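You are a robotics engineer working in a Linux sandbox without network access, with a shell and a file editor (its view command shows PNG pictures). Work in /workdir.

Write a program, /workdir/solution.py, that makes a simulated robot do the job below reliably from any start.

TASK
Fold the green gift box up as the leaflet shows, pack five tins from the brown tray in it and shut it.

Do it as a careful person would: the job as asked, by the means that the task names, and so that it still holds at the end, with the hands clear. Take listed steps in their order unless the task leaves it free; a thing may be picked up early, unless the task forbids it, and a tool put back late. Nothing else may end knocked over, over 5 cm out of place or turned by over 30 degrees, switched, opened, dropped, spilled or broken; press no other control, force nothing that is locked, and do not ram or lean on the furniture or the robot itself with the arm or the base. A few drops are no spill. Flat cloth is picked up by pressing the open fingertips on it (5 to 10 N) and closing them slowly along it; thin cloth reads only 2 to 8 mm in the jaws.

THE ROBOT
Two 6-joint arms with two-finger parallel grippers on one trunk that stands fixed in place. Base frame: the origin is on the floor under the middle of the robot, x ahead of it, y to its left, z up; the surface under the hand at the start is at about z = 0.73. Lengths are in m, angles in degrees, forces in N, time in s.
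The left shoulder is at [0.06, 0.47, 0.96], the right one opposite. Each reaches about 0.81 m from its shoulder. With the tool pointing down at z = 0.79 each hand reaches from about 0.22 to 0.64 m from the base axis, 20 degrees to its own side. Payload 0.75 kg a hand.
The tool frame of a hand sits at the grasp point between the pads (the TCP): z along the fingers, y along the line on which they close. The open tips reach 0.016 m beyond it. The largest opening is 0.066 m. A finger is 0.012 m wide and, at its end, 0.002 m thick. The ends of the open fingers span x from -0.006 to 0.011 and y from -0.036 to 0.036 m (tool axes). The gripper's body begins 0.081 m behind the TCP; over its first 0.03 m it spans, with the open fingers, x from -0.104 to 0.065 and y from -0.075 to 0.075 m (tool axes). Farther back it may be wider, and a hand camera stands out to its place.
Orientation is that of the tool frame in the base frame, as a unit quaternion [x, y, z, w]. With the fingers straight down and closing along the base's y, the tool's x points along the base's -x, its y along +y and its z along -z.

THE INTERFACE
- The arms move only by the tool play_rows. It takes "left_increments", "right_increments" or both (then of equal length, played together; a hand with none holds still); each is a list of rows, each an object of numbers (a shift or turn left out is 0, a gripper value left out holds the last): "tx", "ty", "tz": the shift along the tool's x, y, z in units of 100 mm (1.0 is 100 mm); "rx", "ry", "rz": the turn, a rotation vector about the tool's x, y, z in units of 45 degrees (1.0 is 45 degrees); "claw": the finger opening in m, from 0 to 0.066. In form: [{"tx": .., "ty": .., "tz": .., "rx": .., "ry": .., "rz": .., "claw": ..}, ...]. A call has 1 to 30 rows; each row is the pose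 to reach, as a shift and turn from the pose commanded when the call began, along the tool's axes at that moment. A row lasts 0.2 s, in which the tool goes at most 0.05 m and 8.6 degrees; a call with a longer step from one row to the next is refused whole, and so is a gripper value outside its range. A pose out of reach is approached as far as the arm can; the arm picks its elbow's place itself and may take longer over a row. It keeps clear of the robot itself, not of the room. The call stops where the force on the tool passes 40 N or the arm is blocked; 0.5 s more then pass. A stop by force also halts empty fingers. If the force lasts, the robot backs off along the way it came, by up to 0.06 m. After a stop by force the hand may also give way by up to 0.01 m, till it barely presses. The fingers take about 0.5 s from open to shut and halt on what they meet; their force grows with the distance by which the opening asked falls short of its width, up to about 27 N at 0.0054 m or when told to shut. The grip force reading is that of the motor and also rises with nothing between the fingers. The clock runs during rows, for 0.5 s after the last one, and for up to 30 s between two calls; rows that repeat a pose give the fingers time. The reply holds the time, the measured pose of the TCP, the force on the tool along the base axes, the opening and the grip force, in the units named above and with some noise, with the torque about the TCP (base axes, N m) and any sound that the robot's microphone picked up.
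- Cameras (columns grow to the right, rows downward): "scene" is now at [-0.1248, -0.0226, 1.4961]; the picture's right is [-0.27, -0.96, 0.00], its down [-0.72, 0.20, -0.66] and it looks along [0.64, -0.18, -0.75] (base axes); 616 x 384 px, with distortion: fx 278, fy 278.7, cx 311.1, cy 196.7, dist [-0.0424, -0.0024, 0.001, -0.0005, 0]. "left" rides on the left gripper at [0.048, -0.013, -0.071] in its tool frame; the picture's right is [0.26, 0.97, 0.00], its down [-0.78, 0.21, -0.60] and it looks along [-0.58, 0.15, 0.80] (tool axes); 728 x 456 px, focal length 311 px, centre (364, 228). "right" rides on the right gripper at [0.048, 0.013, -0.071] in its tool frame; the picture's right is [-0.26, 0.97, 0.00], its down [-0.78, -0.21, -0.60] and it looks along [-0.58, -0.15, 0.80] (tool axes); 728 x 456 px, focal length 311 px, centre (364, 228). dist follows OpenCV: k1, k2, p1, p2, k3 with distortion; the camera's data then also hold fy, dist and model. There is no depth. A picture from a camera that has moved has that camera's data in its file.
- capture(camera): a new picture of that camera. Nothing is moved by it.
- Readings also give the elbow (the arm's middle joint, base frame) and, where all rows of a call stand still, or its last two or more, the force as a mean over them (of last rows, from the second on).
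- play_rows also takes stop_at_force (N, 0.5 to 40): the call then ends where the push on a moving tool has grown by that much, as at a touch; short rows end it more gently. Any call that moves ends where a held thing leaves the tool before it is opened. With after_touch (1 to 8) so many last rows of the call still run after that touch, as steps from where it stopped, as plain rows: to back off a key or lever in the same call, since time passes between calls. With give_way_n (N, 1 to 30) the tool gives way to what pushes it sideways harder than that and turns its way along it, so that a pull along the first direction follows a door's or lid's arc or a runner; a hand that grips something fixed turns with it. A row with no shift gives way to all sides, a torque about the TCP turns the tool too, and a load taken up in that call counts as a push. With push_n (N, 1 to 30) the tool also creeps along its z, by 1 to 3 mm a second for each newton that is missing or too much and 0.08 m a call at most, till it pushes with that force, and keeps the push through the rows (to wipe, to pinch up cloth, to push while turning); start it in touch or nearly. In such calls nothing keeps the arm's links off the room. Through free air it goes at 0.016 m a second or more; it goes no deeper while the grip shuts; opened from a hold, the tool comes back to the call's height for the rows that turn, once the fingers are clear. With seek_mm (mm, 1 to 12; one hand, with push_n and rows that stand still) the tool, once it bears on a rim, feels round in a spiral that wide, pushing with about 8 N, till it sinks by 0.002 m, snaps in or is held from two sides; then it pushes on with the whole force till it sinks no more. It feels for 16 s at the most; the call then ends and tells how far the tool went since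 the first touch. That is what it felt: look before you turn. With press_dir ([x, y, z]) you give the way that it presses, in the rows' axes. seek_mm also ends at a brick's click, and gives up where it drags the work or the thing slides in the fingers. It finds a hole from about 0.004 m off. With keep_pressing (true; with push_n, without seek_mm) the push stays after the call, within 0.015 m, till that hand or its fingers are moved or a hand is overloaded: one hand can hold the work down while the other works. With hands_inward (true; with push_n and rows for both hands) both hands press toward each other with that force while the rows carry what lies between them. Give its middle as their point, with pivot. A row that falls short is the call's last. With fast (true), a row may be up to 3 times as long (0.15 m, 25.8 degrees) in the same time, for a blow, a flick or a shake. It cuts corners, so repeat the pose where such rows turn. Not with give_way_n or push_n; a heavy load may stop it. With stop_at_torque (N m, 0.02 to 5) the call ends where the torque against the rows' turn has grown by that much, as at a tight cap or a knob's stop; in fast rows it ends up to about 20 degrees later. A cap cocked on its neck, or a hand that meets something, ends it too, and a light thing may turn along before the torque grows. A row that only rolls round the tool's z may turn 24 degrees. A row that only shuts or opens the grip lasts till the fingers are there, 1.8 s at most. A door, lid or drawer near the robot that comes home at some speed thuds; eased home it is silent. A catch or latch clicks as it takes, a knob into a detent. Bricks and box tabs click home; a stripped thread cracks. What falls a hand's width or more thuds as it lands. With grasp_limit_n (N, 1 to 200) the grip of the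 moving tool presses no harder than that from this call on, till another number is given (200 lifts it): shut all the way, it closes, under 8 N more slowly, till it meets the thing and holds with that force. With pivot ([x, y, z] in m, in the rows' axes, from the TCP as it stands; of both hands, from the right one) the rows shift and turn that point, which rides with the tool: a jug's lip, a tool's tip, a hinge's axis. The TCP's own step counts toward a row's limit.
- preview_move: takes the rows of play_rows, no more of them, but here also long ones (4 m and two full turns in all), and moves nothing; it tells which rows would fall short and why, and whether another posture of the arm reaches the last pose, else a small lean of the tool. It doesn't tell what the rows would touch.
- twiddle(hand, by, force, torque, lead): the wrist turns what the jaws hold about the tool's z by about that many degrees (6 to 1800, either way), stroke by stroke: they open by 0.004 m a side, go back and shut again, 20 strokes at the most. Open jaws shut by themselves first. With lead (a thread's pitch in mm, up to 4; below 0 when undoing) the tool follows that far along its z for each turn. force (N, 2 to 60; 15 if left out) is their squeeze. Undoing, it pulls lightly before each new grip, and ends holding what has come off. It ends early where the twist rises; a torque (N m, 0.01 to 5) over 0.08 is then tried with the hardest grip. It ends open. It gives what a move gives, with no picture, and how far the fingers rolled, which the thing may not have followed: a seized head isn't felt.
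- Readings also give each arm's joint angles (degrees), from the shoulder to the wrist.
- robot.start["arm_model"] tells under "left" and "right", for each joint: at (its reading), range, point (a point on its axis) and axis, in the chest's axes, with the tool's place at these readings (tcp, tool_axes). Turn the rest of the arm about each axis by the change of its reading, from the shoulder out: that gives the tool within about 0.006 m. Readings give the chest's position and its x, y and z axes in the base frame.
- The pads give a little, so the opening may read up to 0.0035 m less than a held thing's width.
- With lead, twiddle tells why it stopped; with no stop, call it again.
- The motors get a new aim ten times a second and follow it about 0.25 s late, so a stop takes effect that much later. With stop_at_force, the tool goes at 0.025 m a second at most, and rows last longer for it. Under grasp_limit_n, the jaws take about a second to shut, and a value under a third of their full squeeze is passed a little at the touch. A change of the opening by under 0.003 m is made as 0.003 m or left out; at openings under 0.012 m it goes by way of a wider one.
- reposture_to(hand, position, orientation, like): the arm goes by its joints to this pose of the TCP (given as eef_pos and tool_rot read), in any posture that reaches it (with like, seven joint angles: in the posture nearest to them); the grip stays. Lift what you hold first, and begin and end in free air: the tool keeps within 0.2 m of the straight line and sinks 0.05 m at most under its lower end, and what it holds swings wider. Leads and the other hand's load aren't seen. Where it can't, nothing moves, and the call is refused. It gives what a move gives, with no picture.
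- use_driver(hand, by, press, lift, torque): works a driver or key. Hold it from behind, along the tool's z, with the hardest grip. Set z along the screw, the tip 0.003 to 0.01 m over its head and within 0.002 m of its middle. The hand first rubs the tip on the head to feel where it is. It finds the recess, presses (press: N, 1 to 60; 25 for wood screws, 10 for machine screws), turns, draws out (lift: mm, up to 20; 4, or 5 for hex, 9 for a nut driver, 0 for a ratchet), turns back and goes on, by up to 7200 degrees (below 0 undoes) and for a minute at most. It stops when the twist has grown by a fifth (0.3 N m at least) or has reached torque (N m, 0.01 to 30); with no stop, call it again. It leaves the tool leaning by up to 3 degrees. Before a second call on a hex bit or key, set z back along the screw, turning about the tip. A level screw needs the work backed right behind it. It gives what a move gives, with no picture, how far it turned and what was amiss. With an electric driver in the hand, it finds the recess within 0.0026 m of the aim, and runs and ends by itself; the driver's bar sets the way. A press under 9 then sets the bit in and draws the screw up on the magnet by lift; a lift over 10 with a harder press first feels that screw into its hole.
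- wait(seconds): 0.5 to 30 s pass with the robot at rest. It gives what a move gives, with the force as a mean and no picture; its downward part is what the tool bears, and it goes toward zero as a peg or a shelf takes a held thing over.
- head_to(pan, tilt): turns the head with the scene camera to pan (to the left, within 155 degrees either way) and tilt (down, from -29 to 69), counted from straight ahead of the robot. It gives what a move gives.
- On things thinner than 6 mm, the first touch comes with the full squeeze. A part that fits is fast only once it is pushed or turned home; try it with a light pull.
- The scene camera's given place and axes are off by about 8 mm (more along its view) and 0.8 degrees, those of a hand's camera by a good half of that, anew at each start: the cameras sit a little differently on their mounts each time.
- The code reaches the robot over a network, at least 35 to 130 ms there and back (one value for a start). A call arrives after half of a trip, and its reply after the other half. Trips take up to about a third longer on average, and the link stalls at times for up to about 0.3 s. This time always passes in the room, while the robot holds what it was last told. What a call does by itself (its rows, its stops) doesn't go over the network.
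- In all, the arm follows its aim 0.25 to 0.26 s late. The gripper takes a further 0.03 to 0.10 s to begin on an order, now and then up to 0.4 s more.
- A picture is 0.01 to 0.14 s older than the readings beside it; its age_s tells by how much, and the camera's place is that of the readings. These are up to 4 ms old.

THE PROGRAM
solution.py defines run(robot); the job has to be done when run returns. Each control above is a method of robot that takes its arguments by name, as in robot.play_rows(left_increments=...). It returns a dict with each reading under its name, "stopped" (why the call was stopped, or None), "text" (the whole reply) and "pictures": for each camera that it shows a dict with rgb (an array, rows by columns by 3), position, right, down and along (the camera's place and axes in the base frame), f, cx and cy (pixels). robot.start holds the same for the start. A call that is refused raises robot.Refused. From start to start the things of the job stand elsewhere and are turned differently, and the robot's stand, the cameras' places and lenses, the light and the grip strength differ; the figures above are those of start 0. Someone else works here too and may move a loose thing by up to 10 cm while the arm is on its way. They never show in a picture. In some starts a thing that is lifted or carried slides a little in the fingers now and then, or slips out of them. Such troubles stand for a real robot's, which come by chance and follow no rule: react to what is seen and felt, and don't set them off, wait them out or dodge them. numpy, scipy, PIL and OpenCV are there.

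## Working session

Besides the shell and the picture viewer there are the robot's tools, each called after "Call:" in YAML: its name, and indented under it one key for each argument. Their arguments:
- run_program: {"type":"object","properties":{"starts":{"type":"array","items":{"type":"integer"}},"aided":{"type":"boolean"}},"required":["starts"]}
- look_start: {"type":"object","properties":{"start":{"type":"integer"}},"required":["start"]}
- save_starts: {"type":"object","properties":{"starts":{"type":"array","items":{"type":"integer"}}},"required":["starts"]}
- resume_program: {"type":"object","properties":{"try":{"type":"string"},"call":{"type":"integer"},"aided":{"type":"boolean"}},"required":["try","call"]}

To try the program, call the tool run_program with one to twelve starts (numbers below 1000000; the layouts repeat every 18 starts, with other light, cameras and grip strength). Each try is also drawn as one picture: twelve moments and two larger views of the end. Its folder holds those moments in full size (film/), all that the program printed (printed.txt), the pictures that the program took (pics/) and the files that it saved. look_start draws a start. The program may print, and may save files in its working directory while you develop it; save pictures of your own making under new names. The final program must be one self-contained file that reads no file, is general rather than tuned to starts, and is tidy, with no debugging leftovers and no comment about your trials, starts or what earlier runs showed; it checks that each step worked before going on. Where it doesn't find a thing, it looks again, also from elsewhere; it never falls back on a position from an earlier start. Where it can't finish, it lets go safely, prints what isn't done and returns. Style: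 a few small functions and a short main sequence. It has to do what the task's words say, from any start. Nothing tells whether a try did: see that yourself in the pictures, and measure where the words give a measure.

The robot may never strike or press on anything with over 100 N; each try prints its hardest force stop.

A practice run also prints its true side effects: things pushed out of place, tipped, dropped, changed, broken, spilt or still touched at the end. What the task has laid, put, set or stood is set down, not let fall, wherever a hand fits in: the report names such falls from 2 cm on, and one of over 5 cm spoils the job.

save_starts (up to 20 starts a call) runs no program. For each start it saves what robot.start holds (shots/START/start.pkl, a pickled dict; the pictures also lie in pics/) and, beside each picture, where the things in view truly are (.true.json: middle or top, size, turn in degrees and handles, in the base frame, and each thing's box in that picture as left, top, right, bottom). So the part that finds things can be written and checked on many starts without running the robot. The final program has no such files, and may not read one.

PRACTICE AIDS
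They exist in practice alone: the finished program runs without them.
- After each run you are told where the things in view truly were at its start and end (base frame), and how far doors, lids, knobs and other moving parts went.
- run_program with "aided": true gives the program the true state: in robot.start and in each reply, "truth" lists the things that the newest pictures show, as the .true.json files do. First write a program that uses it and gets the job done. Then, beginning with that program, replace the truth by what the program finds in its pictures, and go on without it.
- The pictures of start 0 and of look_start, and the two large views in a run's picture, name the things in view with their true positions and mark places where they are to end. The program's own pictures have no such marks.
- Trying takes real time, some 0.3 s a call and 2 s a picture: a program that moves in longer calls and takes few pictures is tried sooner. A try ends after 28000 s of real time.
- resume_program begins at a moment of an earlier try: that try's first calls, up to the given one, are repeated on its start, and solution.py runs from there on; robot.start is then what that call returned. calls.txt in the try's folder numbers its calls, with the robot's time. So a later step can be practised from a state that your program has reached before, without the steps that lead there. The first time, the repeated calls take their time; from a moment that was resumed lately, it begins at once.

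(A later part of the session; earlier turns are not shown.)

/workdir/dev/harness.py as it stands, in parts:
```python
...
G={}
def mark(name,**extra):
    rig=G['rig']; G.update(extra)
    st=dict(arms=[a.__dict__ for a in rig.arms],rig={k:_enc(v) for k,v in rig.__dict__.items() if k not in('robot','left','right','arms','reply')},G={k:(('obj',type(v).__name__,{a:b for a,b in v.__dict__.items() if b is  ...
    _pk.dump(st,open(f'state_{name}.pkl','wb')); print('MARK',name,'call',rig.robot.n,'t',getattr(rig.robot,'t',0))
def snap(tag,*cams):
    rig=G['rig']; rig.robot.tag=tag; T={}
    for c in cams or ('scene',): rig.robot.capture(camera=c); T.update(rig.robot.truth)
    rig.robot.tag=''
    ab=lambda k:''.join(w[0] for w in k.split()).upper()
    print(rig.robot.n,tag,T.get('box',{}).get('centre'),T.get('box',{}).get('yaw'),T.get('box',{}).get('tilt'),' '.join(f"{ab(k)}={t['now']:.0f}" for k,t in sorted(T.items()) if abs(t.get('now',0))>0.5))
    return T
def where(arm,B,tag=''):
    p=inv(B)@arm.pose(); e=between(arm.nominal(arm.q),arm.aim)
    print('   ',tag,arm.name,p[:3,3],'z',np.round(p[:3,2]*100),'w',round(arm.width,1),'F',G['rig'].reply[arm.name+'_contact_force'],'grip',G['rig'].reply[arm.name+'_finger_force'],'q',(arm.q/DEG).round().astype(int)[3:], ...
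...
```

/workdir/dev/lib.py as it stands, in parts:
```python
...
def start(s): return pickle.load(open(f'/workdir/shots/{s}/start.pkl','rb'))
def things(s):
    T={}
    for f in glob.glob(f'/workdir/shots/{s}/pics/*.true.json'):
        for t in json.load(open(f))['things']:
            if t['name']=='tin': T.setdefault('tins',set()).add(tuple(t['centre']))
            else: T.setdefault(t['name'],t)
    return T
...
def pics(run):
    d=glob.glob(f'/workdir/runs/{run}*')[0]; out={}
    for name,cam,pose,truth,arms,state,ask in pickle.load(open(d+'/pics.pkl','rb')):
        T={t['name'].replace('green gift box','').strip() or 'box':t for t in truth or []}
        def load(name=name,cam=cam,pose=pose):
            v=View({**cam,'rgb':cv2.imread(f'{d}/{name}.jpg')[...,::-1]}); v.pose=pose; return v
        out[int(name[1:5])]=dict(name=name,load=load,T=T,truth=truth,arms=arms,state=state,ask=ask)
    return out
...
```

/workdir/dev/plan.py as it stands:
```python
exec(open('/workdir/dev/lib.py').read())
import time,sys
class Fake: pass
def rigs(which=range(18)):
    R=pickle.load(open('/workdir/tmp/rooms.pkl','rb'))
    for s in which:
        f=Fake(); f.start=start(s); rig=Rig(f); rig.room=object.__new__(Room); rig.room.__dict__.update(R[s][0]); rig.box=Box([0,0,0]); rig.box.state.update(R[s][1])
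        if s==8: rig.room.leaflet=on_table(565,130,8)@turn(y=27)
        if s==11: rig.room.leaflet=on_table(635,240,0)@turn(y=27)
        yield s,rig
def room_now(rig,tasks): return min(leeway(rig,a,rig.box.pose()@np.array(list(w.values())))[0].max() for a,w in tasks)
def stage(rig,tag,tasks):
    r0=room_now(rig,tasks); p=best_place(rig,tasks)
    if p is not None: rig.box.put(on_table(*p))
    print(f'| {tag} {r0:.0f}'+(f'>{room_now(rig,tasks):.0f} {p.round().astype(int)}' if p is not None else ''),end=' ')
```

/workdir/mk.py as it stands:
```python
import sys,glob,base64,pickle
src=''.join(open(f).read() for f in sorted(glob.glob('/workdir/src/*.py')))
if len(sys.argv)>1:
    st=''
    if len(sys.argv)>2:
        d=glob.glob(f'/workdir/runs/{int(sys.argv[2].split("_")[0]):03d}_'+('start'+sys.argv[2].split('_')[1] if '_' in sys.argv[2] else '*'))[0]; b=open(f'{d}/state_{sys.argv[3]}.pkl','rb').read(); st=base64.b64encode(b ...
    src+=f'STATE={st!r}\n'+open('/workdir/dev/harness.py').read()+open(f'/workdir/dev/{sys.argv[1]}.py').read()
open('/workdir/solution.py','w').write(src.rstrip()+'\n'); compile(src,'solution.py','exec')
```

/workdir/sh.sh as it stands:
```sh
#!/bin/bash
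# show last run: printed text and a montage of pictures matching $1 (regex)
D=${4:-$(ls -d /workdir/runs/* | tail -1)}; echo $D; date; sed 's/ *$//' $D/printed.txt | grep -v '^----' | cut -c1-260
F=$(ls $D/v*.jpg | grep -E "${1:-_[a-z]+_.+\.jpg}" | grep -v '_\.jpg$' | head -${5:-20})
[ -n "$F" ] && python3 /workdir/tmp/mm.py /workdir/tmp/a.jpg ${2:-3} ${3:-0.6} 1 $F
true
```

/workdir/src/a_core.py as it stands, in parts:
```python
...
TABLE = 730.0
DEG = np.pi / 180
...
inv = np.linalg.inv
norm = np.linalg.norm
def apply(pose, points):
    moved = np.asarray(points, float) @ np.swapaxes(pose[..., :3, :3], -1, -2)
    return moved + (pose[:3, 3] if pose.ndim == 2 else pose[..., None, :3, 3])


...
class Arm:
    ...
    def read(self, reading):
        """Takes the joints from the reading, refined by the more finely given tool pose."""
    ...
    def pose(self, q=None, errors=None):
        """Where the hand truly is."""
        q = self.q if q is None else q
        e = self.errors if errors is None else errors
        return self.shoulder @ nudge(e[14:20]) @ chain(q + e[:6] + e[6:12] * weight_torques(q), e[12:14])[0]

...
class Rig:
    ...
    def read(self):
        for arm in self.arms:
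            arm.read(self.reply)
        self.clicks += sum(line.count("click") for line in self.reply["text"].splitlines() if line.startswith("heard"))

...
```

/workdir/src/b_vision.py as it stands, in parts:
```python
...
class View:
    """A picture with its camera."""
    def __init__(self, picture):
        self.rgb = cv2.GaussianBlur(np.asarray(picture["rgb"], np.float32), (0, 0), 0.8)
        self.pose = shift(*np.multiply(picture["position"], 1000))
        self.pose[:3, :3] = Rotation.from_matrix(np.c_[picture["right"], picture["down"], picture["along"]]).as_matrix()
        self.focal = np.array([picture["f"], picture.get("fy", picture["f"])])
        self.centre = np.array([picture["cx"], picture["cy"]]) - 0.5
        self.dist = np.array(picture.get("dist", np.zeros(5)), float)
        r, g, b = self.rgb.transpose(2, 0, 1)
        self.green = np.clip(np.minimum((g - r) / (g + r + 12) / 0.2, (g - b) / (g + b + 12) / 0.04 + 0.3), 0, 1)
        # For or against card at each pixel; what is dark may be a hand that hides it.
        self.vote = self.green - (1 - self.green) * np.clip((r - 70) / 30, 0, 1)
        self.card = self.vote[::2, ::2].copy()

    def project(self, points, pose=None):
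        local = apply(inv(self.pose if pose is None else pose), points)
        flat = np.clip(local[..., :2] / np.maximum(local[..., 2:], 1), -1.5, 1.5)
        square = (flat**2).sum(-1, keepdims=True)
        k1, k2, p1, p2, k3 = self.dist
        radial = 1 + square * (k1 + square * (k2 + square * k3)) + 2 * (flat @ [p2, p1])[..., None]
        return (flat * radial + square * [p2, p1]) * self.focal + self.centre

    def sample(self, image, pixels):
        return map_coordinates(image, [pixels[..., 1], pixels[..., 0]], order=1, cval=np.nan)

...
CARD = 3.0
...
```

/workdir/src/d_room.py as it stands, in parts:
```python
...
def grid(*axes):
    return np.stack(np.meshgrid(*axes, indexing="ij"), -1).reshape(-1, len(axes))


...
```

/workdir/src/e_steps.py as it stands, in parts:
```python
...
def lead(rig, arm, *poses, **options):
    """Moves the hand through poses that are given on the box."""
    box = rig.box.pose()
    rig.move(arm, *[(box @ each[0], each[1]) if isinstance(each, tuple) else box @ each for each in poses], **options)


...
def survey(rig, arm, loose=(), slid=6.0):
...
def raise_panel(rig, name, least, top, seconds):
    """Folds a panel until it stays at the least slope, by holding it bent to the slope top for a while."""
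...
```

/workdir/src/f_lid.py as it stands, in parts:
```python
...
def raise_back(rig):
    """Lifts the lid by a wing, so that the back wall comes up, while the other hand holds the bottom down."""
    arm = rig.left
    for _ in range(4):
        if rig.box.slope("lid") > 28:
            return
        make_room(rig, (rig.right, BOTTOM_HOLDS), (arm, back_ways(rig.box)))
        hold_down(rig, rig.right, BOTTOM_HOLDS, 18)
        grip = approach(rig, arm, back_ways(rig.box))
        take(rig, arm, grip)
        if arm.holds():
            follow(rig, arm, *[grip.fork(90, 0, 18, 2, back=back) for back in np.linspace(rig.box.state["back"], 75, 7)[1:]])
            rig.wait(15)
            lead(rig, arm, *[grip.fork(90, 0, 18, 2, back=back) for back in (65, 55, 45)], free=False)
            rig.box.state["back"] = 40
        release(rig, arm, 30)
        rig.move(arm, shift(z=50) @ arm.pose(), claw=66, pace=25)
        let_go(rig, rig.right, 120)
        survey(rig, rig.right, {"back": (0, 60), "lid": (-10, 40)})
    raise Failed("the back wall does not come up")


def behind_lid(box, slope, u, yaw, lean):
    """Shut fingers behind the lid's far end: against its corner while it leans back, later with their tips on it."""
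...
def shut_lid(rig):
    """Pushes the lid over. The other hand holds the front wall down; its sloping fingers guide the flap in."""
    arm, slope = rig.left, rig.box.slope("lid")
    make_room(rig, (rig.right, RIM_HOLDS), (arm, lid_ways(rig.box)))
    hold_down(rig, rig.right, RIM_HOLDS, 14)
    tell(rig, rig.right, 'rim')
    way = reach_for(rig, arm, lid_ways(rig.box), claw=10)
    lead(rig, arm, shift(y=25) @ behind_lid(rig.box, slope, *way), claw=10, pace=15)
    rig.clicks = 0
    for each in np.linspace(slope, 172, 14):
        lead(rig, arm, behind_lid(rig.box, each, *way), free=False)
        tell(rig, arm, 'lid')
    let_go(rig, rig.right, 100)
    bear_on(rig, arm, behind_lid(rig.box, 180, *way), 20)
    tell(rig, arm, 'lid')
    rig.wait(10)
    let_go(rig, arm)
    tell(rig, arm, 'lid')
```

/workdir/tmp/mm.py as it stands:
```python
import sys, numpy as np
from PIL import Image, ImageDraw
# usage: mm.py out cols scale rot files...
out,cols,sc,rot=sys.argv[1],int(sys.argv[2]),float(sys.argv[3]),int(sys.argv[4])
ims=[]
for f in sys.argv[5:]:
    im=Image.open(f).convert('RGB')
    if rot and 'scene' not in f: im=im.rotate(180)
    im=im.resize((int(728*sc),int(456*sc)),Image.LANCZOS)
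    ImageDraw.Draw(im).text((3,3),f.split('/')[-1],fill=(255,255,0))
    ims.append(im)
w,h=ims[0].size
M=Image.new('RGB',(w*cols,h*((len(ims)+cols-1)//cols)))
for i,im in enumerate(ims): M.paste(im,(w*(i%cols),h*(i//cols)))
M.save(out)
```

```bash
cd /workdir && ./sh.sh 'curl|lid|end|rim' 5 0.4 "" 25
```

```text
/workdir/runs/050_start15
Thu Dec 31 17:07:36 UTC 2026
SLIDE [337.4  86.9  29.9] -> [378.   87.5  22.5]
 choose left 2  room 18.0 [-0. 58. 16.]
 428 see [336.8  86.6  30. ] err [-3.2 -2.4  1. ] mis [0.2 0.1]
  432 in     [[-5.8, 31.0], [11.4, 31.4]] w 17.2 g 0.1 F [ 5 -3 -5]
 438 see [374.3  86.2  22.4] err [-2.7 -1.8  0.4] mis [0.4 0.1]
 choose left 12  room 22.0 [ 7. 59. 35.]
 441 see [373.8  86.5  22.5] err [-3.2 -1.5  0.5] mis [0.1 0.1]
  448 sq     [[-41.9, 0.9], [20.7, 3.3]] w 62.6 g 13.3 F [10  4 23]
  449 sq     [[-40.9, 9.5], [20.8, 3.2]] w 62.0 g 14.8 F [13  0 20]
  450 sq     [[-38.3, 17.8], [20.8, 3.5]] w 60.8 g 14.2 F [10  1 26]
  451 sq     [[-33.0, 26.9], [21.0, 3.7]] w 58.7 g 9.5 F [ 8  3 25]
  452 rolled [[-24.0, 34.6], [22.0, 3.9]] w 55.3 g 8.3 F [ 4  7 34]
 456 see [370.6  80.7  25.3] err [-3.4 -1.3  0.3] mis [2.2 0.1] far wing=19/25
      CHEAT [370.1  82.   25.3]
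 choose left 24  room 16.0 [12. 74. 23.]
 461 see [370.3  80.4  25.3] err [-3.7 -1.6  0.3] mis [2.3 0.1]
  463 in     [[-41.3, 3.1], [2.0, 9.1]] w 43.7 g 0.0 F [ 8 -3 -7]
  466 roll   [[20.1, 21.4], [21.4, 20.1]] w 1.9 g 31.1 F [-2  3  4]
  467 over   [[26.3, 12.5], [31.8, 7.2]] w 7.6 g 14.7 F [ 0  5 17]
  469 top    [[28.6, 9.2], [56.4, 9.4]] w 27.8 g 0.1 F [-2  1  1]
 474 see [362.3  72.8  29.8] err [-3.7 -1.2  0.8] mis [9.  0.1] far wing=77/76
 choose left 25  room 15.0 [ 8. 77. 15.]
 477 see [362.3  72.4  29.8] err [-3.7 -1.6  0.8] mis [5.7 0.1]
  478 in     [[-11.1, 22.1], [5.3, 25.8]] w 16.8 g 0.0 F [ 2 -2  4]
  480 roll   [[18.8, 18.2], [20.1, 16.8]] w 1.9 g 30.7 F [-3  6  6]
  481 over   [[22.7, 13.5], [26.9, 9.4]] w 5.9 g 15.6 F [ 0  7 21]
  483 top    [[24.7, 10.9], [52.9, 10.9]] w 28.2 g 0.0 F [-1  3  9]
 488 see [355.4  67.5  32.9] err [-3.6 -2.5  0.9] mis [7.  0.1] far wing=90/90
MARK far call 488 t 848.4
SLIDE [355.4  67.5  32.9] -> [391.   87.5   0. ]
 choose left 34  room 23.0 [ 0. 59. -4.]
 491 see [355.7  68.1  33. ] err [-3.3 -1.9  1. ] mis [0.1 0.2]
  492 in     [[-6.4, 33.2], [10.9, 33.5]] w 17.3 g 0.0 F [ 1 -2  4]
 498 see [391.3  86.7   0.5] err [-3.7 -2.3  0.5] mis [0.1 0.1]
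 choose left 10  room 19.0 [10. 58. 49.]
 501 see [392.1  87.6   0.7] err [-2.9 -1.4  0.7] mis [0.5 0.1]
  506 sq     [[-41.5, 0.6], [20.7, 3.1]] w 62.2 g 14.2 F [-10   2  25]
  507 sq     [[-40.6, 8.7], [20.8, 3.1]] w 61.6 g 15.1 F [-14   5  29]
  508 sq     [[-37.4, 17.2], [21.5, 3.4]] w 60.5 g 15.1 F [-16   7  28]
  509 sq     [[-29.0, 25.8], [24.7, 3.6]] w 58.1 g 11.4 F [-16   6  28]
  510 rolled [[-20.8, 34.1], [25.2, 4.0]] w 55.0 g 7.6 F [-19   5  30]
 514 see [405.3  81.7  -2.4] err [-3.7 -1.3  0.6] mis [0.  0.1] near wing=25/24
 choose left 26  room 7.0 [-33.  50. -74.]
 517 see [405.9  81.9  -2.3] err [-3.1 -1.1  0.7] mis [0.1 0.1]
  521 in     [[-38.9, 3.9], [4.1, 10.1]] w 43.4 g 0.1 F [ 2 -1 -7]
  524 roll   [[19.8, 21.8], [21.1, 20.4]] w 1.9 g 30.7 F [-8  0  6]
  525 over   [[26.5, 11.9], [32.2, 6.2]] w 8.0 g 13.5 F [-8  0 18]
  527 top    [[22.5, 9.8], [51.1, 9.5]] w 28.6 g 0.4 F [2 1 3]
 532 see [417.9  79.9  -3.4] err [-3.1 -1.1  0.6] mis [0.7 0.3] near wing=92/98
      CHEAT [417.9  79.7  -3.4]
MARK near call 534 t 939.9
 choose left 0  room 20.0 [  0.  54. -12.]
 537 see [418.2  80.   -3.4] err [-2.8 -1.   0.6] mis [0.7 0.2] near wing=92/98
      CHEAT [418.   80.   -3.4]
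  547 sq     [[-40.7, -0.1], [22.6, 2.3]] w 63.4 g 14.8 F [ 0  8 30]
  548 sq     [[-39.5, 8.6], [23.1, 2.6]] w 62.9 g 13.2 F [-6  9 22]
  549 sq     [[-37.1, 16.5], [23.1, 2.8]] w 61.8 g 12.6 F [-4  9 26]
  550 sq     [[-31.5, 26.1], [23.3, 3.0]] w 59.4 g 11.7 F [-7 12 28]
  551 rolled [[-23.7, 34.0], [23.0, 3.4]] w 55.9 g 8.3 F [-11  12  31]
 555 see [418.1  63.4  -3.4] err [-2.9 -0.6  0.6] mis [0.4 0.3] flap=26/24
 choose left 2  room 12.0 [  0.  51. -17.]
 558 see [417.3  63.1  -3.4] err [-3.7 -0.9  0.6] mis [0.2 0.3]
  561 in     [[-38.8, 1.2], [-1.0, 9.8]] w 38.8 g 0.3 F [ 8  0 -5]
  564 roll   [[17.4, 19.5], [18.8, 18.2]] w 1.9 g 30.8 F [-6  6  6]
  565 over   [[23.7, 10.1], [29.6, 4.4]] w 8.2 g 14.1 F [-5  7 14]
  567 top    [[22.6, 5.1], [51.6, 4.9]] w 29.0 g 2.2 F [2 1 5]
 572 see [419.9  46.3  -2.3] err [-3.1 -0.7  0.7] mis [0.2 0.3] flap=92/98
      CHEAT [420.5  47.1  -2.2]
MARK flap call 574 t 1016.0
 choose right 9 (-35, -33, 70, -18) room 7.0 [  5.  53. -15.]
 577 see [419.5  46.8  -2.4] err [-3.5 -0.2  0.6] mis [0.1 0.2]
  579 bear8  [-47, -31, 4, -3, -2, 0] w 20.2 g 0.0 F [-4 -7  8]
  580 bear18 [-47, -31, 4, -3, -2, 0] w 20.2 g 0.0 F [ 4  6 15]
 choose left 8  room 16.0 [-57.  52. -59.]
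 583 see [419.7  46.9  -2.7] err [-3.3 -0.1  0.3] mis [0.1 0.4]
  584 in     [[-3.5, 28.7], [13.1, 25.8]] w 16.9 g 0.0 F [-3  1  5]
  586 f[0. 0. 0.] [-80, 218, 55, 0, 1, -1] w 1.9 g 31.1 F [ 10  -4 -11]
             nw=90
  588 f[ 0. -0.  1.] [-82, 204, 81, -2, 1, -2] w 1.9 g 30.9 F [  0   0 -12]
             nw=91
  590 f[ 1. -1.  2.] [-81, 183, 104, -1, 1, -1] w 1.9 g 30.8 F [-8  8 -2]
             nw=91
  592 f[ 1. -1.  2.] [-79, 158, 123, 1, 0, 2] w 1.9 g 30.9 F [-8 10 -4]
             nw=91
  594 f[ 1. -1.  1.] [-78, 133, 133, 2, 3, -1] w 1.9 g 31.0 F [-8 12  2]
             lid=6 nw=91
  596 f[ 0. -2.  2.] [-79, 102, 140, 1, 1, 1] w 1.9 g 31.3 F [-10  15   2]
             lid=3 nw=91
 604 see [419.9  44.5  -2.9] err [-3.1 -0.5  0.1] mis [0.1 0.4] back=26/nan lid=2/-1 near wing=100/90
      CHEAT [419.5  44.3  -3. ]
 choose right 9 (-35, -33, 70, -18) room 8.0 [  5.  52. -14.]
  608 bear8  [-46, -30, 4, -2, 0, 0] w 20.2 g 0.0 F [-3 -6  8]
  609 bear18 [-46, -30, 4, -2, 0, 0] w 20.2 g 0.0 F [ 1  2 14]
 choose left 8  room 15.0 [-56.  52. -60.]
 612 see [419.9  45.   -2.9] err [-3.1  0.   0.1] mis [0.1 0.7]
  613 in     [[-4.4, 89.0], [12.8, 88.8]] w 17.2 g 0.1 F [1 0 3]
  615 f[0. 0. 0.] [-79, 187, 101, 1, 1, 0] w 1.9 g 30.9 F [-3  3 -2]
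  617 f[-0. -0.  1.] [-80, 173, 113, 0, 1, -1] w 1.9 g 30.5 F [-4  7  0]
  619 f[-0. -0.  1.] [-80, 157, 123, 0, 2, -1] w 1.9 g 30.5 F [-6  9  2]
  621 f[-0. -1.  1.] [-80, 140, 131, 0, 1, 0] w 1.9 g 30.8 F [-7 10  2]
  623 f[-0. -1.  1.] [-80, 122, 136, 0, 1, 0] w 1.9 g 31.0 F [-7 12  2]
  625 f[-0. -1.  1.] [-80, 103, 139, 0, 1, 0] w 1.9 g 31.0 F [-6 14  4]
 633 see [419.6  43.3  -3.1] err [-3.4 -0.7  0.9] mis [0.1 0.4] back=28/nan lid=0/-1
MARK back call 633 t 1107.7
 choose right 5 (0, -84, 90, -35, 50) room 19.0 [ 38.  43. -70.]
 636 see [419.6  43.6  -3.1] err [-3.4 -0.4  0.9] mis [0.1 0.5]
  638 bear8  [9, -83, 57, -1, 1, 1] w 19.9 g 0.0 F [0 0 7]
  639 bear14 [9, -82, 56, -1, 1, 1] w 19.9 g 0.0 F [ 7  4 11]
  640 rim    [9, -82, 56, -1, 1, 1] w 19.9 g 0.0 F [ 7  4 11]
 choose left 8 (-30, 90, 32) room 14.0 [-38.  59. -65.]
  646 lid    [-33, 285, 83, 1, 0, 0] w 9.2 g 0.1 F [ 9  0 -4]
  648 lid    [-35, 260, 119, 0, 0, 1] w 9.2 g 0.1 F [ 1  0 -5]
  650 lid    [-36, 231, 150, -1, 1, 1] w 9.2 g 0.1 F [ 0  0 -6]
  652 lid    [-36, 196, 173, -2, 2, 0] w 9.2 g 0.2 F [ 1  0 -7] lid=4
  654 lid    [-35, 157, 188, -1, 1, -1] w 9.2 g 0.0 F [-8  5 -1] lid=6
  656 lid    [-26, 120, 195, 0, 2, -2] w 9.2 g 0.0 F [-9  5 -1] lid=7
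  658 lid    [-34, 87, 197, 0, 3, -2] w 9.2 g 0.0 F [-8  7 -1] lid=7
  660 lid    [-23, 58, 191, 2, 2, -2] w 9.2 g 0.0 F [-7  8  0] lid=14
  662 lid    [-33, 31, 181, 2, 2, -3] w 9.2 g 0.0 F [-8  7  0] lid=26
  664 lid    [-24, 8, 166, 1, 3, -2] w 9.1 g 0.1 F [-6  9  0] lid=37
  666 lid    [-24, -16, 147, 1, 3, -3] w 9.2 g 0.0 F [-8 10  1] lid=48
  668 lid    [-24, -35, 125, 1, 3, -3] w 9.2 g 0.1 F [-8 10  2] lid=60
  670 lid    [-24, -49, 101, 1, 4, -2] w 9.1 g 0.1 F [-8 10  4] lid=71
  672 lid    [-24, -58, 74, 2, 3, -3] w 9.2 g 0.0 F [-7 10  4] lid=82 flap=113
  674 bear8  [-39, -59, 49, -4, 4, -6] w 9.2 g 0.4 F [-2  5  9]
  675 bear20 [-39, -59, 49, -4, 4, -7] w 9.2 g 0.0 F [-2  0 18]
  676 lid    [-39, -59, 49, -4, 4, -7] w 9.2 g 0.0 F [-2  0 18] lid=92 flap=101
  679 lid    [-41, -59, 150, -2, 0, 1] w 9.2 g 0.1 F [ 1 -1 -7] lid=57 flap=101
680 end [0.417, 0.047, 0.732] -4.0 0 FW=90 IW=96 LLW=90 LS=90 L=57 LF=101 RLW=89 RS=90 WT=84
                                                                                                                                                                                                                                                                    
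```

View /workdir/runs/050_start15/film.png

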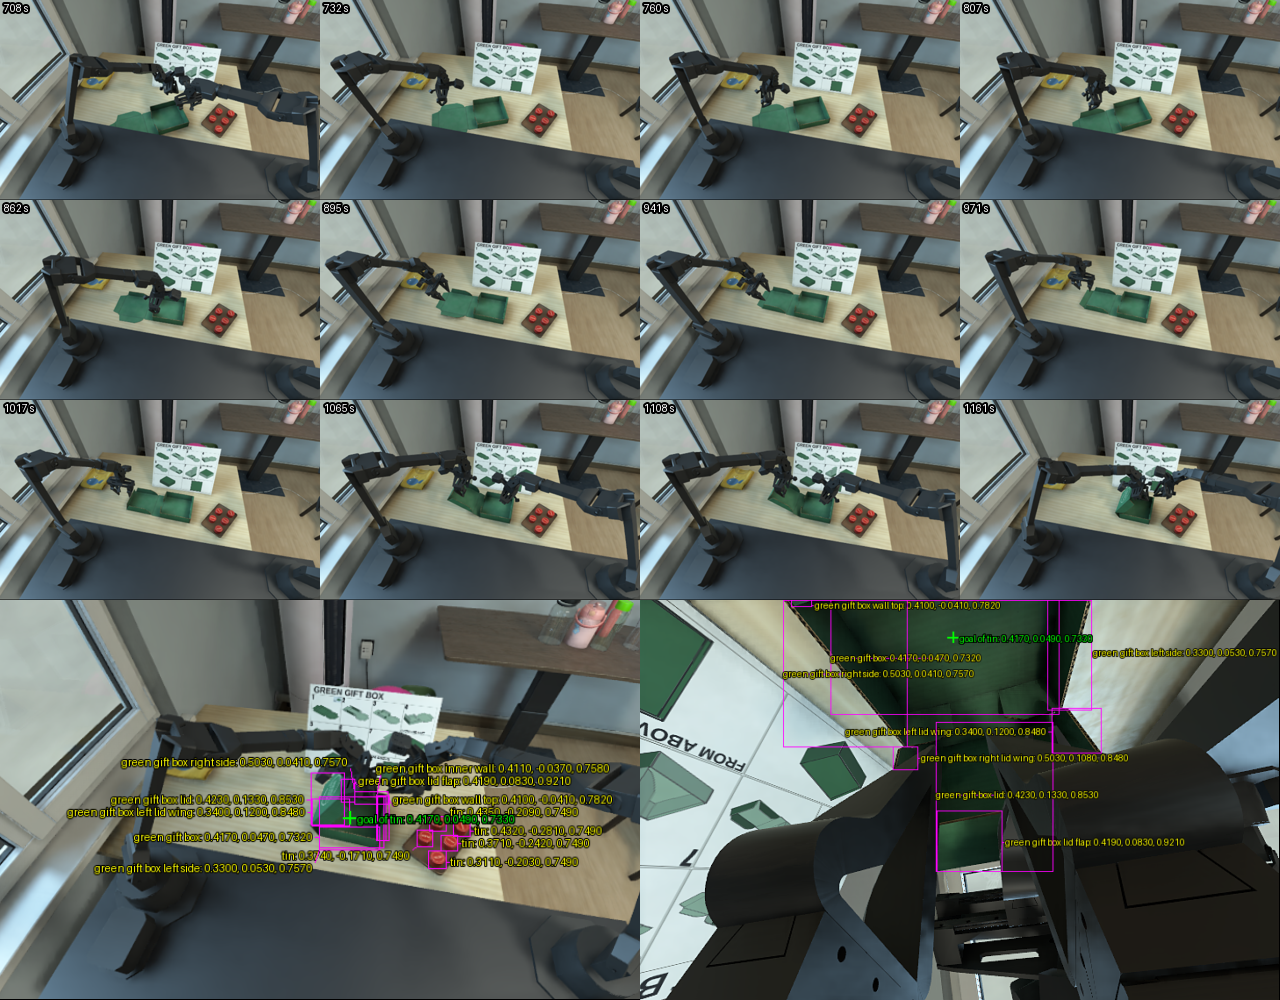

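```bash
cd /workdir && python3 tmp/mm.py tmp/b.jpg 3 0.65 1 runs/050*/v0670* runs/050*/v0672* runs/050*/v0676* runs/050*/v0679* runs/050*/v0473* runs/050*/v0531*; python3 - <<'E'
exec(open('/workdir/dev/lib.py').read())
P=pics('050')
for t in P[680]['truth']:
    if 'tin' not in t['name']: print(t)
E
```

```text
{'name': 'green gift box', 'centre': [0.417, 0.047, 0.732], 'size': [0.173, 0.183, 0.003], 'yaw': -4.0, 'tilt': 0, 'foot_top_z': [0.73, 0.733]}
{'name': 'green gift box inside', 'top': [0.417, 0.049, 0.733], 'size': [0.146, 0.146], 'yaw': -4.0}
{'name': 'green gift box lid flap', 'centre': [0.419, 0.076, 0.919], 'handles': [[0.418, 0.065, 0.911]], 'moves': 'turns', 'axis': [1.0, -0.07, 0.0], 'pivot': [0.42, 0.092, 0.931], 'now': 101.3, 'shut_open': [90.0, 0.0]}
{'name': 'green gift box wall top', 'centre': [0.41, -0.041, 0.782], 'moves': 'turns', 'axis': [-1.0, 0.07, 0.0], 'pivot': [0.41, -0.045, 0.781], 'now': 83.5, 'shut_open': [90.0, 0.0]}
{'name': 'green gift box left lid wing', 'centre': [0.339, 0.115, 0.847], 'handles': [[0.338, 0.098, 0.851]], 'moves': 'turns', 'axis': [-0.03, -0.42, 0.91], 'pivot': [0.341, 0.134, 0.853], 'now': 90.0, 'shut_open': [90.0, 0.0]}
{'name': 'green gift box lid', 'centre': [0.422, 0.129, 0.852], 'moves': 'turns', 'axis': [1.0, -0.07, 0.0], 'pivot': [0.425, 0.165, 0.774], 'now': 57.1, 'shut_open': [90.0, 0.0]}
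{'name': 'green gift box inner wall', 'centre': [0.411, -0.037, 0.758], 'handles': [[0.411, -0.037, 0.741]], 'moves': 'turns', 'axis': [-1.0, 0.07, 0.0], 'pivot': [0.411, -0.038, 0.782], 'now': 95.6, 'shut_open': [90.0, 0.0]}
{'name': 'green gift box front wall', 'centre': [0.41, -0.044, 0.757], 'moves': 'turns', 'axis': [-1.0, 0.07, 0.0], 'pivot': [0.41, -0.044, 0.731], 'now': 89.5, 'shut_open': [90.0, 0.0]}
{'name': 'green gift box left side', 'centre': [0.33, 0.053, 0.757], 'moves': 'turns', 'axis': [0.07, 1.0, 0.0], 'pivot': [0.33, 0.053, 0.732], 'now': 89.5, 'shut_open': [90.0, 0.0]}
{'name': 'green gift box right lid wing', 'centre': [0.503, 0.104, 0.847], 'handles': [[0.502, 0.086, 0.851]], 'moves': 'turns', 'axis': [0.03, 0.42, -0.91], 'pivot': [0.504, 0.123, 0.853], 'now': 89.3, 'shut_open': [90.0, 0.0]}
{'name': 'green gift box right side', 'centre': [0.503, 0.041, 0.757], 'moves': 'turns', 'axis': [-0.07, -1.0, 0.0], 'pivot': [0.503, 0.041, 0.732], 'now': 89.5, 'shut_open': [90.0, 0.0]}
```

View /workdir/tmp/b.jpg

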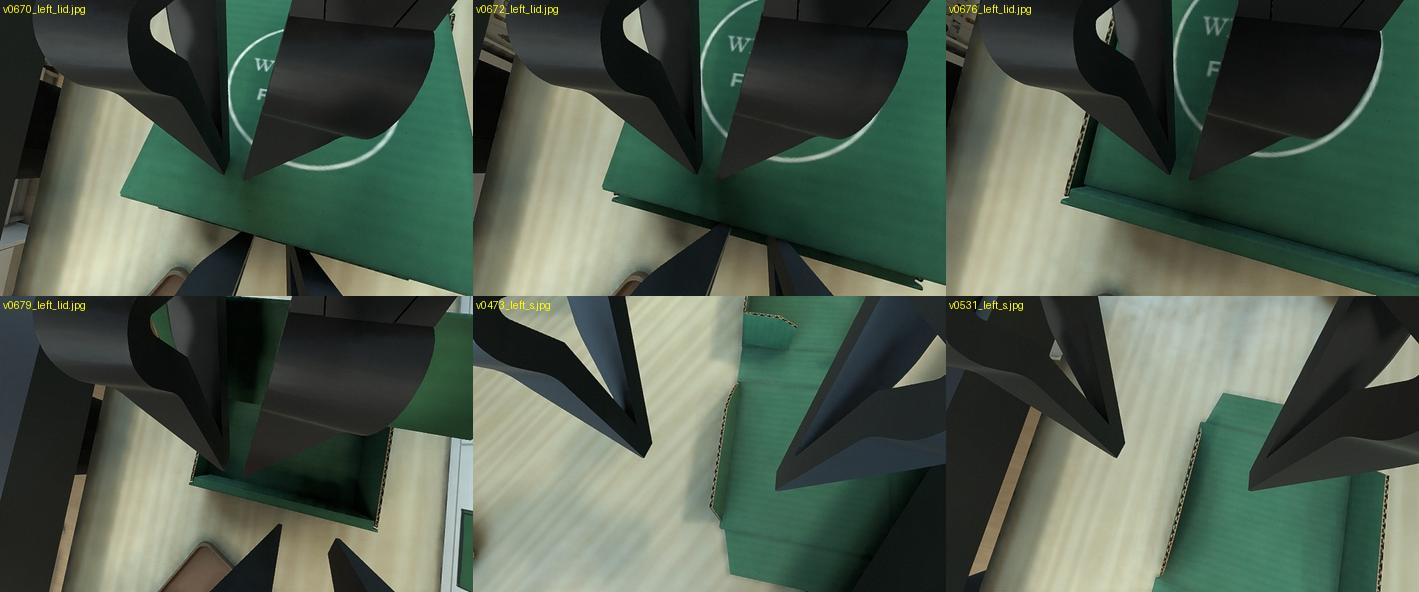

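```bash
cd /workdir && sed -i 's/slope("lid") > 28/slope("lid") > 20/' src/f_lid.py && cat > dev/x14.py <<'E'
def experiment(rig):
    snap('begin','left')
    survey(rig,rig.left,{'near wing':(0,110),'far wing':(0,110)},20)
    raise_panel(rig,'flap',72,137,25); mark('flap')
    G['snaps']=('lid',)
    raise_back(rig); mark('back')
    shut_lid(rig)
    snap('end')
E
sed -i "s/        tell(rig, arm, 'lid')\n    let_go/XX/" src/f_lid.py; python3 - <<'E'
p='/workdir/src/f_lid.py'; s=open(p).read()
s=s.replace('''    for each in np.linspace(slope, 172, 14):
        lead(rig, arm, behind_lid(rig.box, each, *way), free=False)
''','''    lead(rig, arm, *[behind_lid(rig.box, each, *way) for each in np.linspace(slope, 140, 12)], free=False)
    for each in (146, 152, 157, 162, 167, 172):
        lead(rig, arm, behind_lid(rig.box, each, *way), free=False)
''')
open(p,'w').write(s)
E
python3 mk.py x14 50 near
```

```text
resume 050_start15 534
```

Call:
resume_program:
  try: "050_start15"
  call: 534
  aided: true

```text
start 15: the program ran to its end; ended at 1113 s after 95 calls; force stops 0; side effects: none; picture: runs/051_start15/film.png
truly, at the start (base frame, m): green gift box middle [0.392, 0.157, 0.731], turned -4.0 degrees; tin middle [0.371, -0.242, 0.749], turned 58.0 degrees; green gift box inside top [0.392, 0.159, 0.733], turned -4.0 degrees; tin middle [0.374, -0.171, 0.749], turned 83.0 degrees; tin middle [0.435, -0.209, 0.749], turned 33.0 degrees; tin middle [0.311, -0.203, 0.749], turned 108.0 degrees; tin middle [0.432, -0.281, 0.749], turned 8.0 degrees; brown tray middle [0.388, -0.216, 0.737], turned 58.0 degrees; green gift box front wall middle [0.383, 0.041, 0.731], turned to -0.0 degrees (shut 90.0, open 0.0); green gift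 box wall top middle [0.381, 0.012, 0.731], turned to -0.0 degrees (shut 90.0, open 0.0); green gift box left front ear middle [0.272, 0.048, 0.731], turned to -0.0 degrees (shut 90.0, open 0.0); green gift box inner wall middle [0.379, -0.015, 0.731], turned to 0.0 degrees (shut 90.0, open 0.0); green gift box left side middle [0.28, 0.165, 0.731], turned to 0.0 degrees (shut 90.0, open 0.0); green gift box right front ear middle [0.495, 0.032, 0.731], turned to -0.0 degrees (shut 90.0, open 0.0); green gift box right side middle [0.503, 0.149, 0.731], turned to 0.0 degrees (shut 90.0, open 0.0); green gift box back wall middle [0.4, 0.274, 0.731], turned to -0.0 degrees (shut 90.0, open 0.0)
truly, at the end (base frame, m): tin middle [0.371, -0.242, 0.749], turned 58.0 degrees; green gift box inside top [0.423, 0.065, 0.733], turned -4.0 degrees; tin middle [0.374, -0.171, 0.749], turned 83.0 degrees; tin middle [0.435, -0.209, 0.749], turned 33.0 degrees; tin middle [0.311, -0.203, 0.749], turned 108.0 degrees; tin middle [0.432, -0.281, 0.749], turned 8.0 degrees; green gift box wall top middle [0.416, -0.025, 0.782], turned to 83.5 degrees (shut 90.0, open 0.0); green gift box lid middle [0.423, 0.07, 0.779], turned to 94.0 degrees (shut 90.0, open 0.0); green gift box inner wall middle [0.416, -0.021, 0.758], turned to 95.6 degrees (shut 90.0, open 0.0); green gift box lid flap middle [0.417, -0.017, 0.756], turned to 85.8 degrees (shut 90.0, open 0.0); green gift box front wall middle [0.416, -0.028, 0.757], turned to 89.5 degrees (shut 90.0, open 0.0); green gift box right lid wing middle [0.505, 0.061, 0.759], turned to 89.3 degrees (shut 90.0, open 0.0); green gift box right side middle [0.509, 0.057, 0.757], turned to 89.6 degrees (shut 90.0, open 0.0); green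 gift box left lid wing middle [0.341, 0.074, 0.759], turned to 89.8 degrees (shut 90.0, open 0.0); green gift box left side middle [0.336, 0.07, 0.757], turned to 89.6 degrees (shut 90.0, open 0.0); green gift box back wall middle [0.43, 0.156, 0.757], turned to 87.6 degrees (shut 90.0, open 0.0)
truly, parts that move: green gift box front wall turns from 90 (shut) to 0 (open) degrees: -0 at the start, -0 to 89.7 on the way, 89.5 at the end; green gift box wall top turns from 90 (shut) to 0 (open) degrees: -0 at the start, -0 to 83.7 on the way, 83.5 at the end; green gift box left front ear turns from 90 (shut) to 0 (open) degrees: -0 at the start, -0 to -0 on the way, -0 at the end; green gift box inner wall turns from 90 (shut) to 0 (open) degrees: 0 at the start, 0 to 95.6 on the way, 95.6 at the end; green gift box left side turns from 90 (shut) to 0 (open) degrees: 0 at the start, 0 to 89.6 on the way, 89.6 at the end; green gift box right front ear turns from 90 (shut) to 0 (open) degrees: -0 at the start, -0 to 89.6 on the way, 89.6 at the end; green gift box right side turns from 90 (shut) to 0 (open) degrees: 0 at the start, 0 to 89.6 on the way, 89.6 at the end; green gift box back wall turns from 90 (shut) to 0 (open) degrees: -0 at the start, -0.2 to 87.6 on the way, 87.6 at the end
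                                                                                                                                                                                                                                                                                                                                                                                                                                                                                                                                                                                                                                                                                                                                                                                                                                                                                                                                                                                                                                                                                                                                                                                                                                                                                                                                                                                                                                                                                                                                                                                                                                                                                                                                                                                                                                                                                                                                                                                                                                                                                                                                                                                                                                                                                                                                                                                                                                                                                                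                                                                                                  .
```

```bash
cd /workdir && ./sh.sh 'lid|end' 4 0.45 "" 25 | grep -v ' sq '
```

```text
/workdir/runs/051_start15
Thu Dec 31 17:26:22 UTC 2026
535 begin [0.421, 0.081, 0.732] -4.0 0 LBE=83 LLW=98 LS=89 RBE=83 RLW=89 RS=89
 537 see [419.3  79.6  -3.5] err [-1.7 -1.4  0.5] mis [0.3 0.3] near wing=98/98 far wing=93/89
 choose left 0  room 19.0 [  0.  54. -12.]
 540 see [418.5  80.1  -3.4] err [-2.5 -0.9  0.6] mis [0.3 0.2]
  552 rolled [[-24.3, 33.9], [21.9, 3.5]] w 55.3 g 8.6 F [-11  13  29]
 556 see [417.6  62.9  -3.6] err [-3.4 -1.1  0.4] mis [0.2 0.3] flap=26/24
 choose left 2  room 12.0 [  0.  51. -17.]
 559 see [417.2  62.8  -3.6] err [-3.8 -1.2  0.4] mis [0.1 0.3]
  562 in     [[-39.2, 1.3], [-1.2, 10.1]] w 39.0 g 0.2 F [4 0 0]
  565 roll   [[17.4, 20.3], [18.7, 19.0]] w 1.9 g 31.1 F [-6  5  7]
 571 see [420.6  62.4  -3. ] err [-3.4 -0.6  1. ] mis [0.1 0.4] flap=82/81
MARK flap call 571 t 1013.6
 choose right 9 (-35, -33, 70, -18) room 5.0 [  4.  55. -13.]
 574 see [420.9  62.5  -3.1] err [-3.1 -0.5  0.9] mis [0.1 0.4]
 choose left 8  room 17.0 [-55.  54. -58.]
 580 see [421.2  63.4  -3.3] err [-3.8 -0.6  0.7] mis [0.1 0.5]
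  581 in     [[-1.2, 29.1], [15.4, 26.3]] w 16.9 g 0.0 F [3 0 3]
 595 see [421.4  60.   -3.4] err [-2.6 -1.   0.6] mis [0.1 0.4] back=24/nan lid=3/-1 near wing=100/90
      CHEAT [420.7  59.9  -3.5]
MARK back call 597 t 1062.4
 choose right 5 (0, -84, 90, -35, 50) room 18.0 [ 36.  43. -67.]
 600 see [420.9  60.   -3.4] err [-3.1 -1.   0.6] mis [0.1 0.5] lid=2/-1
  603 rim    [7, -82, 56, -3, 2, 0] w 19.8 g 0.1 F [ 0  0 11]
 choose left 6 (30, 90, 32) room 8.0 [-36.  65. -66.]
  611 lid    [38, -28, 134, 4, 3, -2] w 9.2 g 0.1 F [-10  10   2] lid=55
  613 lid    [39, -37, 122, 4, 4, -2] w 9.2 g 0.0 F [-9 10  3] lid=61
  615 lid    [40, -42, 112, 5, 6, 0] w 9.4 g 0.2 F [-10  11   2] lid=66 flap=92
  617 lid    [41, -47, 105, 7, 6, 4] w 9.5 g 0.9 F [-11  14   9] lid=69 flap=98
  619 lid    [38, -56, 87, 3, 3, -3] w 9.2 g 0.1 F [-10   9   3] lid=78 flap=103
  621 lid    [38, -58, 73, 3, 3, -3] w 9.2 g 0.2 F [-10  11   3] lid=85 flap=100
  625 lid    [24, -60, 50, -1, 3, -6] w 9.2 g 0.0 F [ 3 -2 19] lid=92 flap=88
  628 lid    [25, -60, 150, 0, -1, 0] w 9.2 g 0.0 F [ 0 -1 -6] lid=94 flap=86
629 end [0.423, 0.063, 0.732] -4.0 0 FW=90 IW=96 LLW=90 LS=90 L=94 LF=86 RLW=89 RS=90 WT=84
                                                                                                                                                                                                                                                                    
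```

```bash
cd /workdir && cat > src/g_tins.py <<'E'
# ---------------------------------------------------------------- the tins

TIN_RADIUS, TIN_HEIGHT, TIN_GRIP = 21.0, 25.0, 12.0
SPOTS = [(31, 44), (-31, 44), (0, 2), (31, -40), (-31, -40)]
CIRCLE = np.array([(np.cos(angle), np.sin(angle), 0) for angle in np.arange(0, 360, 15) * DEG])
AROUND_TIN = np.array([(x, side * (27 + 0.44 * up), -up) for side in (1, -1) for up in (0, 7, 14, 28, 42)
                       for x in (-5 - 0.36 * up, 0, 5 + 0.2 * up)])


def in_box(rig, points):
    return abs(apply(inv(rig.box.pose()), points)[..., :2]).max(-1) < 80


def find_tins(rig, view, middle, span, step):
    """The middles of the feet of the standing tins that the view shows around a place, the clearest first."""
    feet = grid(*[np.arange(each - reach, each + reach + 1, step) for each, reach in zip(middle, span)], [TABLE])
    on_tray = (abs(apply(inv(rig.room.tray), feet)[:, :2]) < (70, 108)).all(1)
    feet[:, 2] += np.where(in_box(rig, feet), CARD, 6 * on_tray)

    def redness(radius, height):
        points = feet[:, None] + radius * CIRCLE + np.multiply.outer(height, (0, 0, 1))
        return np.nan_to_num(view.sample(view.red, view.project(points))).mean(1)

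    blur = 1.3 * norm(view.pose[:3, 3] - feet.mean(0)) / view.focal[0] + 0.5
    outline = TIN_HEIGHT * ((feet - view.pose[:3, 3]) @ CIRCLE.T > 0)
    scores = (redness(TIN_RADIUS - blur, TIN_HEIGHT) + redness(TIN_RADIUS - blur, outline.clip(8))) / 2
    scores -= 0.7 * redness(TIN_RADIUS + blur, outline)
    tins = []
    while scores.max() > 0.5:
        far = norm(feet - feet[scores.argmax()], axis=1)
        tins.append(np.average(feet, 0, (scores - scores.max() + 0.1).clip(0) * (far < 12)))
        scores[far < 36] = 0
    return tins


E
python3 - <<'E'
p='/workdir/src/b_vision.py'; s=open(p).read()
s=s.replace('''        # For or against card''','''        self.red = np.clip(((r - g) / (g + r + 12) - 0.22) / 0.16, 0, 1) * (b < 0.7 * r)
        # For or against card''')
open(p,'w').write(s)
E
cat > tmp/t7.py <<'E'
exec(open('/workdir/dev/plan.py').read())
ims=[]
for s,rig in rigs():
    T=np.array(sorted(things(s)['tins']))*1000; st=start(s)
    d=norm(T[:,None]-T,axis=-1)+np.eye(5)*999
    print(s,'min',d.min().round(),end=' ')
    for c in ('scene','right'):
        v=View(st['pictures'][c]); t=time.time()
        F=np.array(find_tins(rig,v,T.mean(0)[:2],(150,150),3)).reshape(-1,3)
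        e=[f[:2]-T[norm(T[:,:2]-f[:2],axis=1).argmin(),:2] for f in F]
        print(c,len(F),np.mean(e,0) if e else '',abs(e-np.mean(e,0)).max().round(1) if e else '',end=' ')
        p=v.project(T).mean(0).astype(int); R=40 if c=='scene' else 120
        crop=lambda im:cv2.resize(cv2.getRectSubPix(im,(2*R,2*R),(float(p[0]),float(p[1]))),(120,120))
        ims+=[crop(v.rgb[...,::-1].astype(np.uint8).copy()),crop(np.dstack([(v.red*255).astype(np.uint8)]*3))]
    print()
cv2.imwrite('tmp/a.jpg',np.vstack([np.hstack(ims[i:i+12]) for i in range(0,72,12)]))
E
python3 tmp/t7.py
```

```text
0 min 72.0 scene 5 [-7.1 10.4] 2.3 right 5 [ -0.  -13.3] 3.5 
1 min 71.0 scene 5 [-1.2 -1.5] 1.5 right 5 [ 4.8 -0.4] 2.5 
2 min 71.0 scene 5 [22.3 -7.2] 2.5 right 0   
3 min 71.0 scene 5 [ -7.7 -15.8] 1.6 right 4 [-8.2 -1.4] 10.6 
4 min 72.0 scene 5 [-8.1  3.4] 1.4 right 3 [  2.4 -18.8] 4.5 
5 min 72.0 scene 5 [ -1.3 -11.3] 0.7 right 5 [-24.3   6.3] 2.1 
6 min 71.0 scene 4 [ -8.6 -17.8] 1.8 right 1 [-0.8 -0.2] 0.0 
7 min 71.0 scene 5 [-11.7  -4.9] 2.4 right 5 [-13.4 -13.3] 3.6 
8 min 71.0 scene 5 [-0.2  0.7] 1.8 right 5 [-9.  -8.7] 6.2 
9 min 72.0 scene 5 [-26.6   1. ] 1.1 right 4 [5.4 3.9] 1.8 
10 min 71.0 scene 5 [-7.7 12.9] 2.1 right 5 [-10.    2.9] 3.6 
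11 min 72.0 scene 5 [-17.4  14.1] 2.2 right 5 [-18.1  15.9] 6.3 
12 min 71.0 scene 5 [0.7 2.2] 1.2 right 4 [-20.8  11.1] 3.2 
13 min 71.0 scene 5 [-18.7 -13.2] 1.1 right 4 [-4.2  5.6] 3.6 
14 min 72.0 scene 5 [ 6.9 17.8] 1.0 right 0   
15 min 71.0 scene 5 [-10.2  -8.2] 1.9 right 5 [ 4.6 -7.7] 1.9 
16 min 71.0 scene 5 [-22.5   7.1] 2.7 right 4 [-4.3 -8.3] 2.1 
17 min 71.0 scene 5 [ 0.7 11.1] 1.1 right 3 [  6.7 -20.6] 4.0 
```

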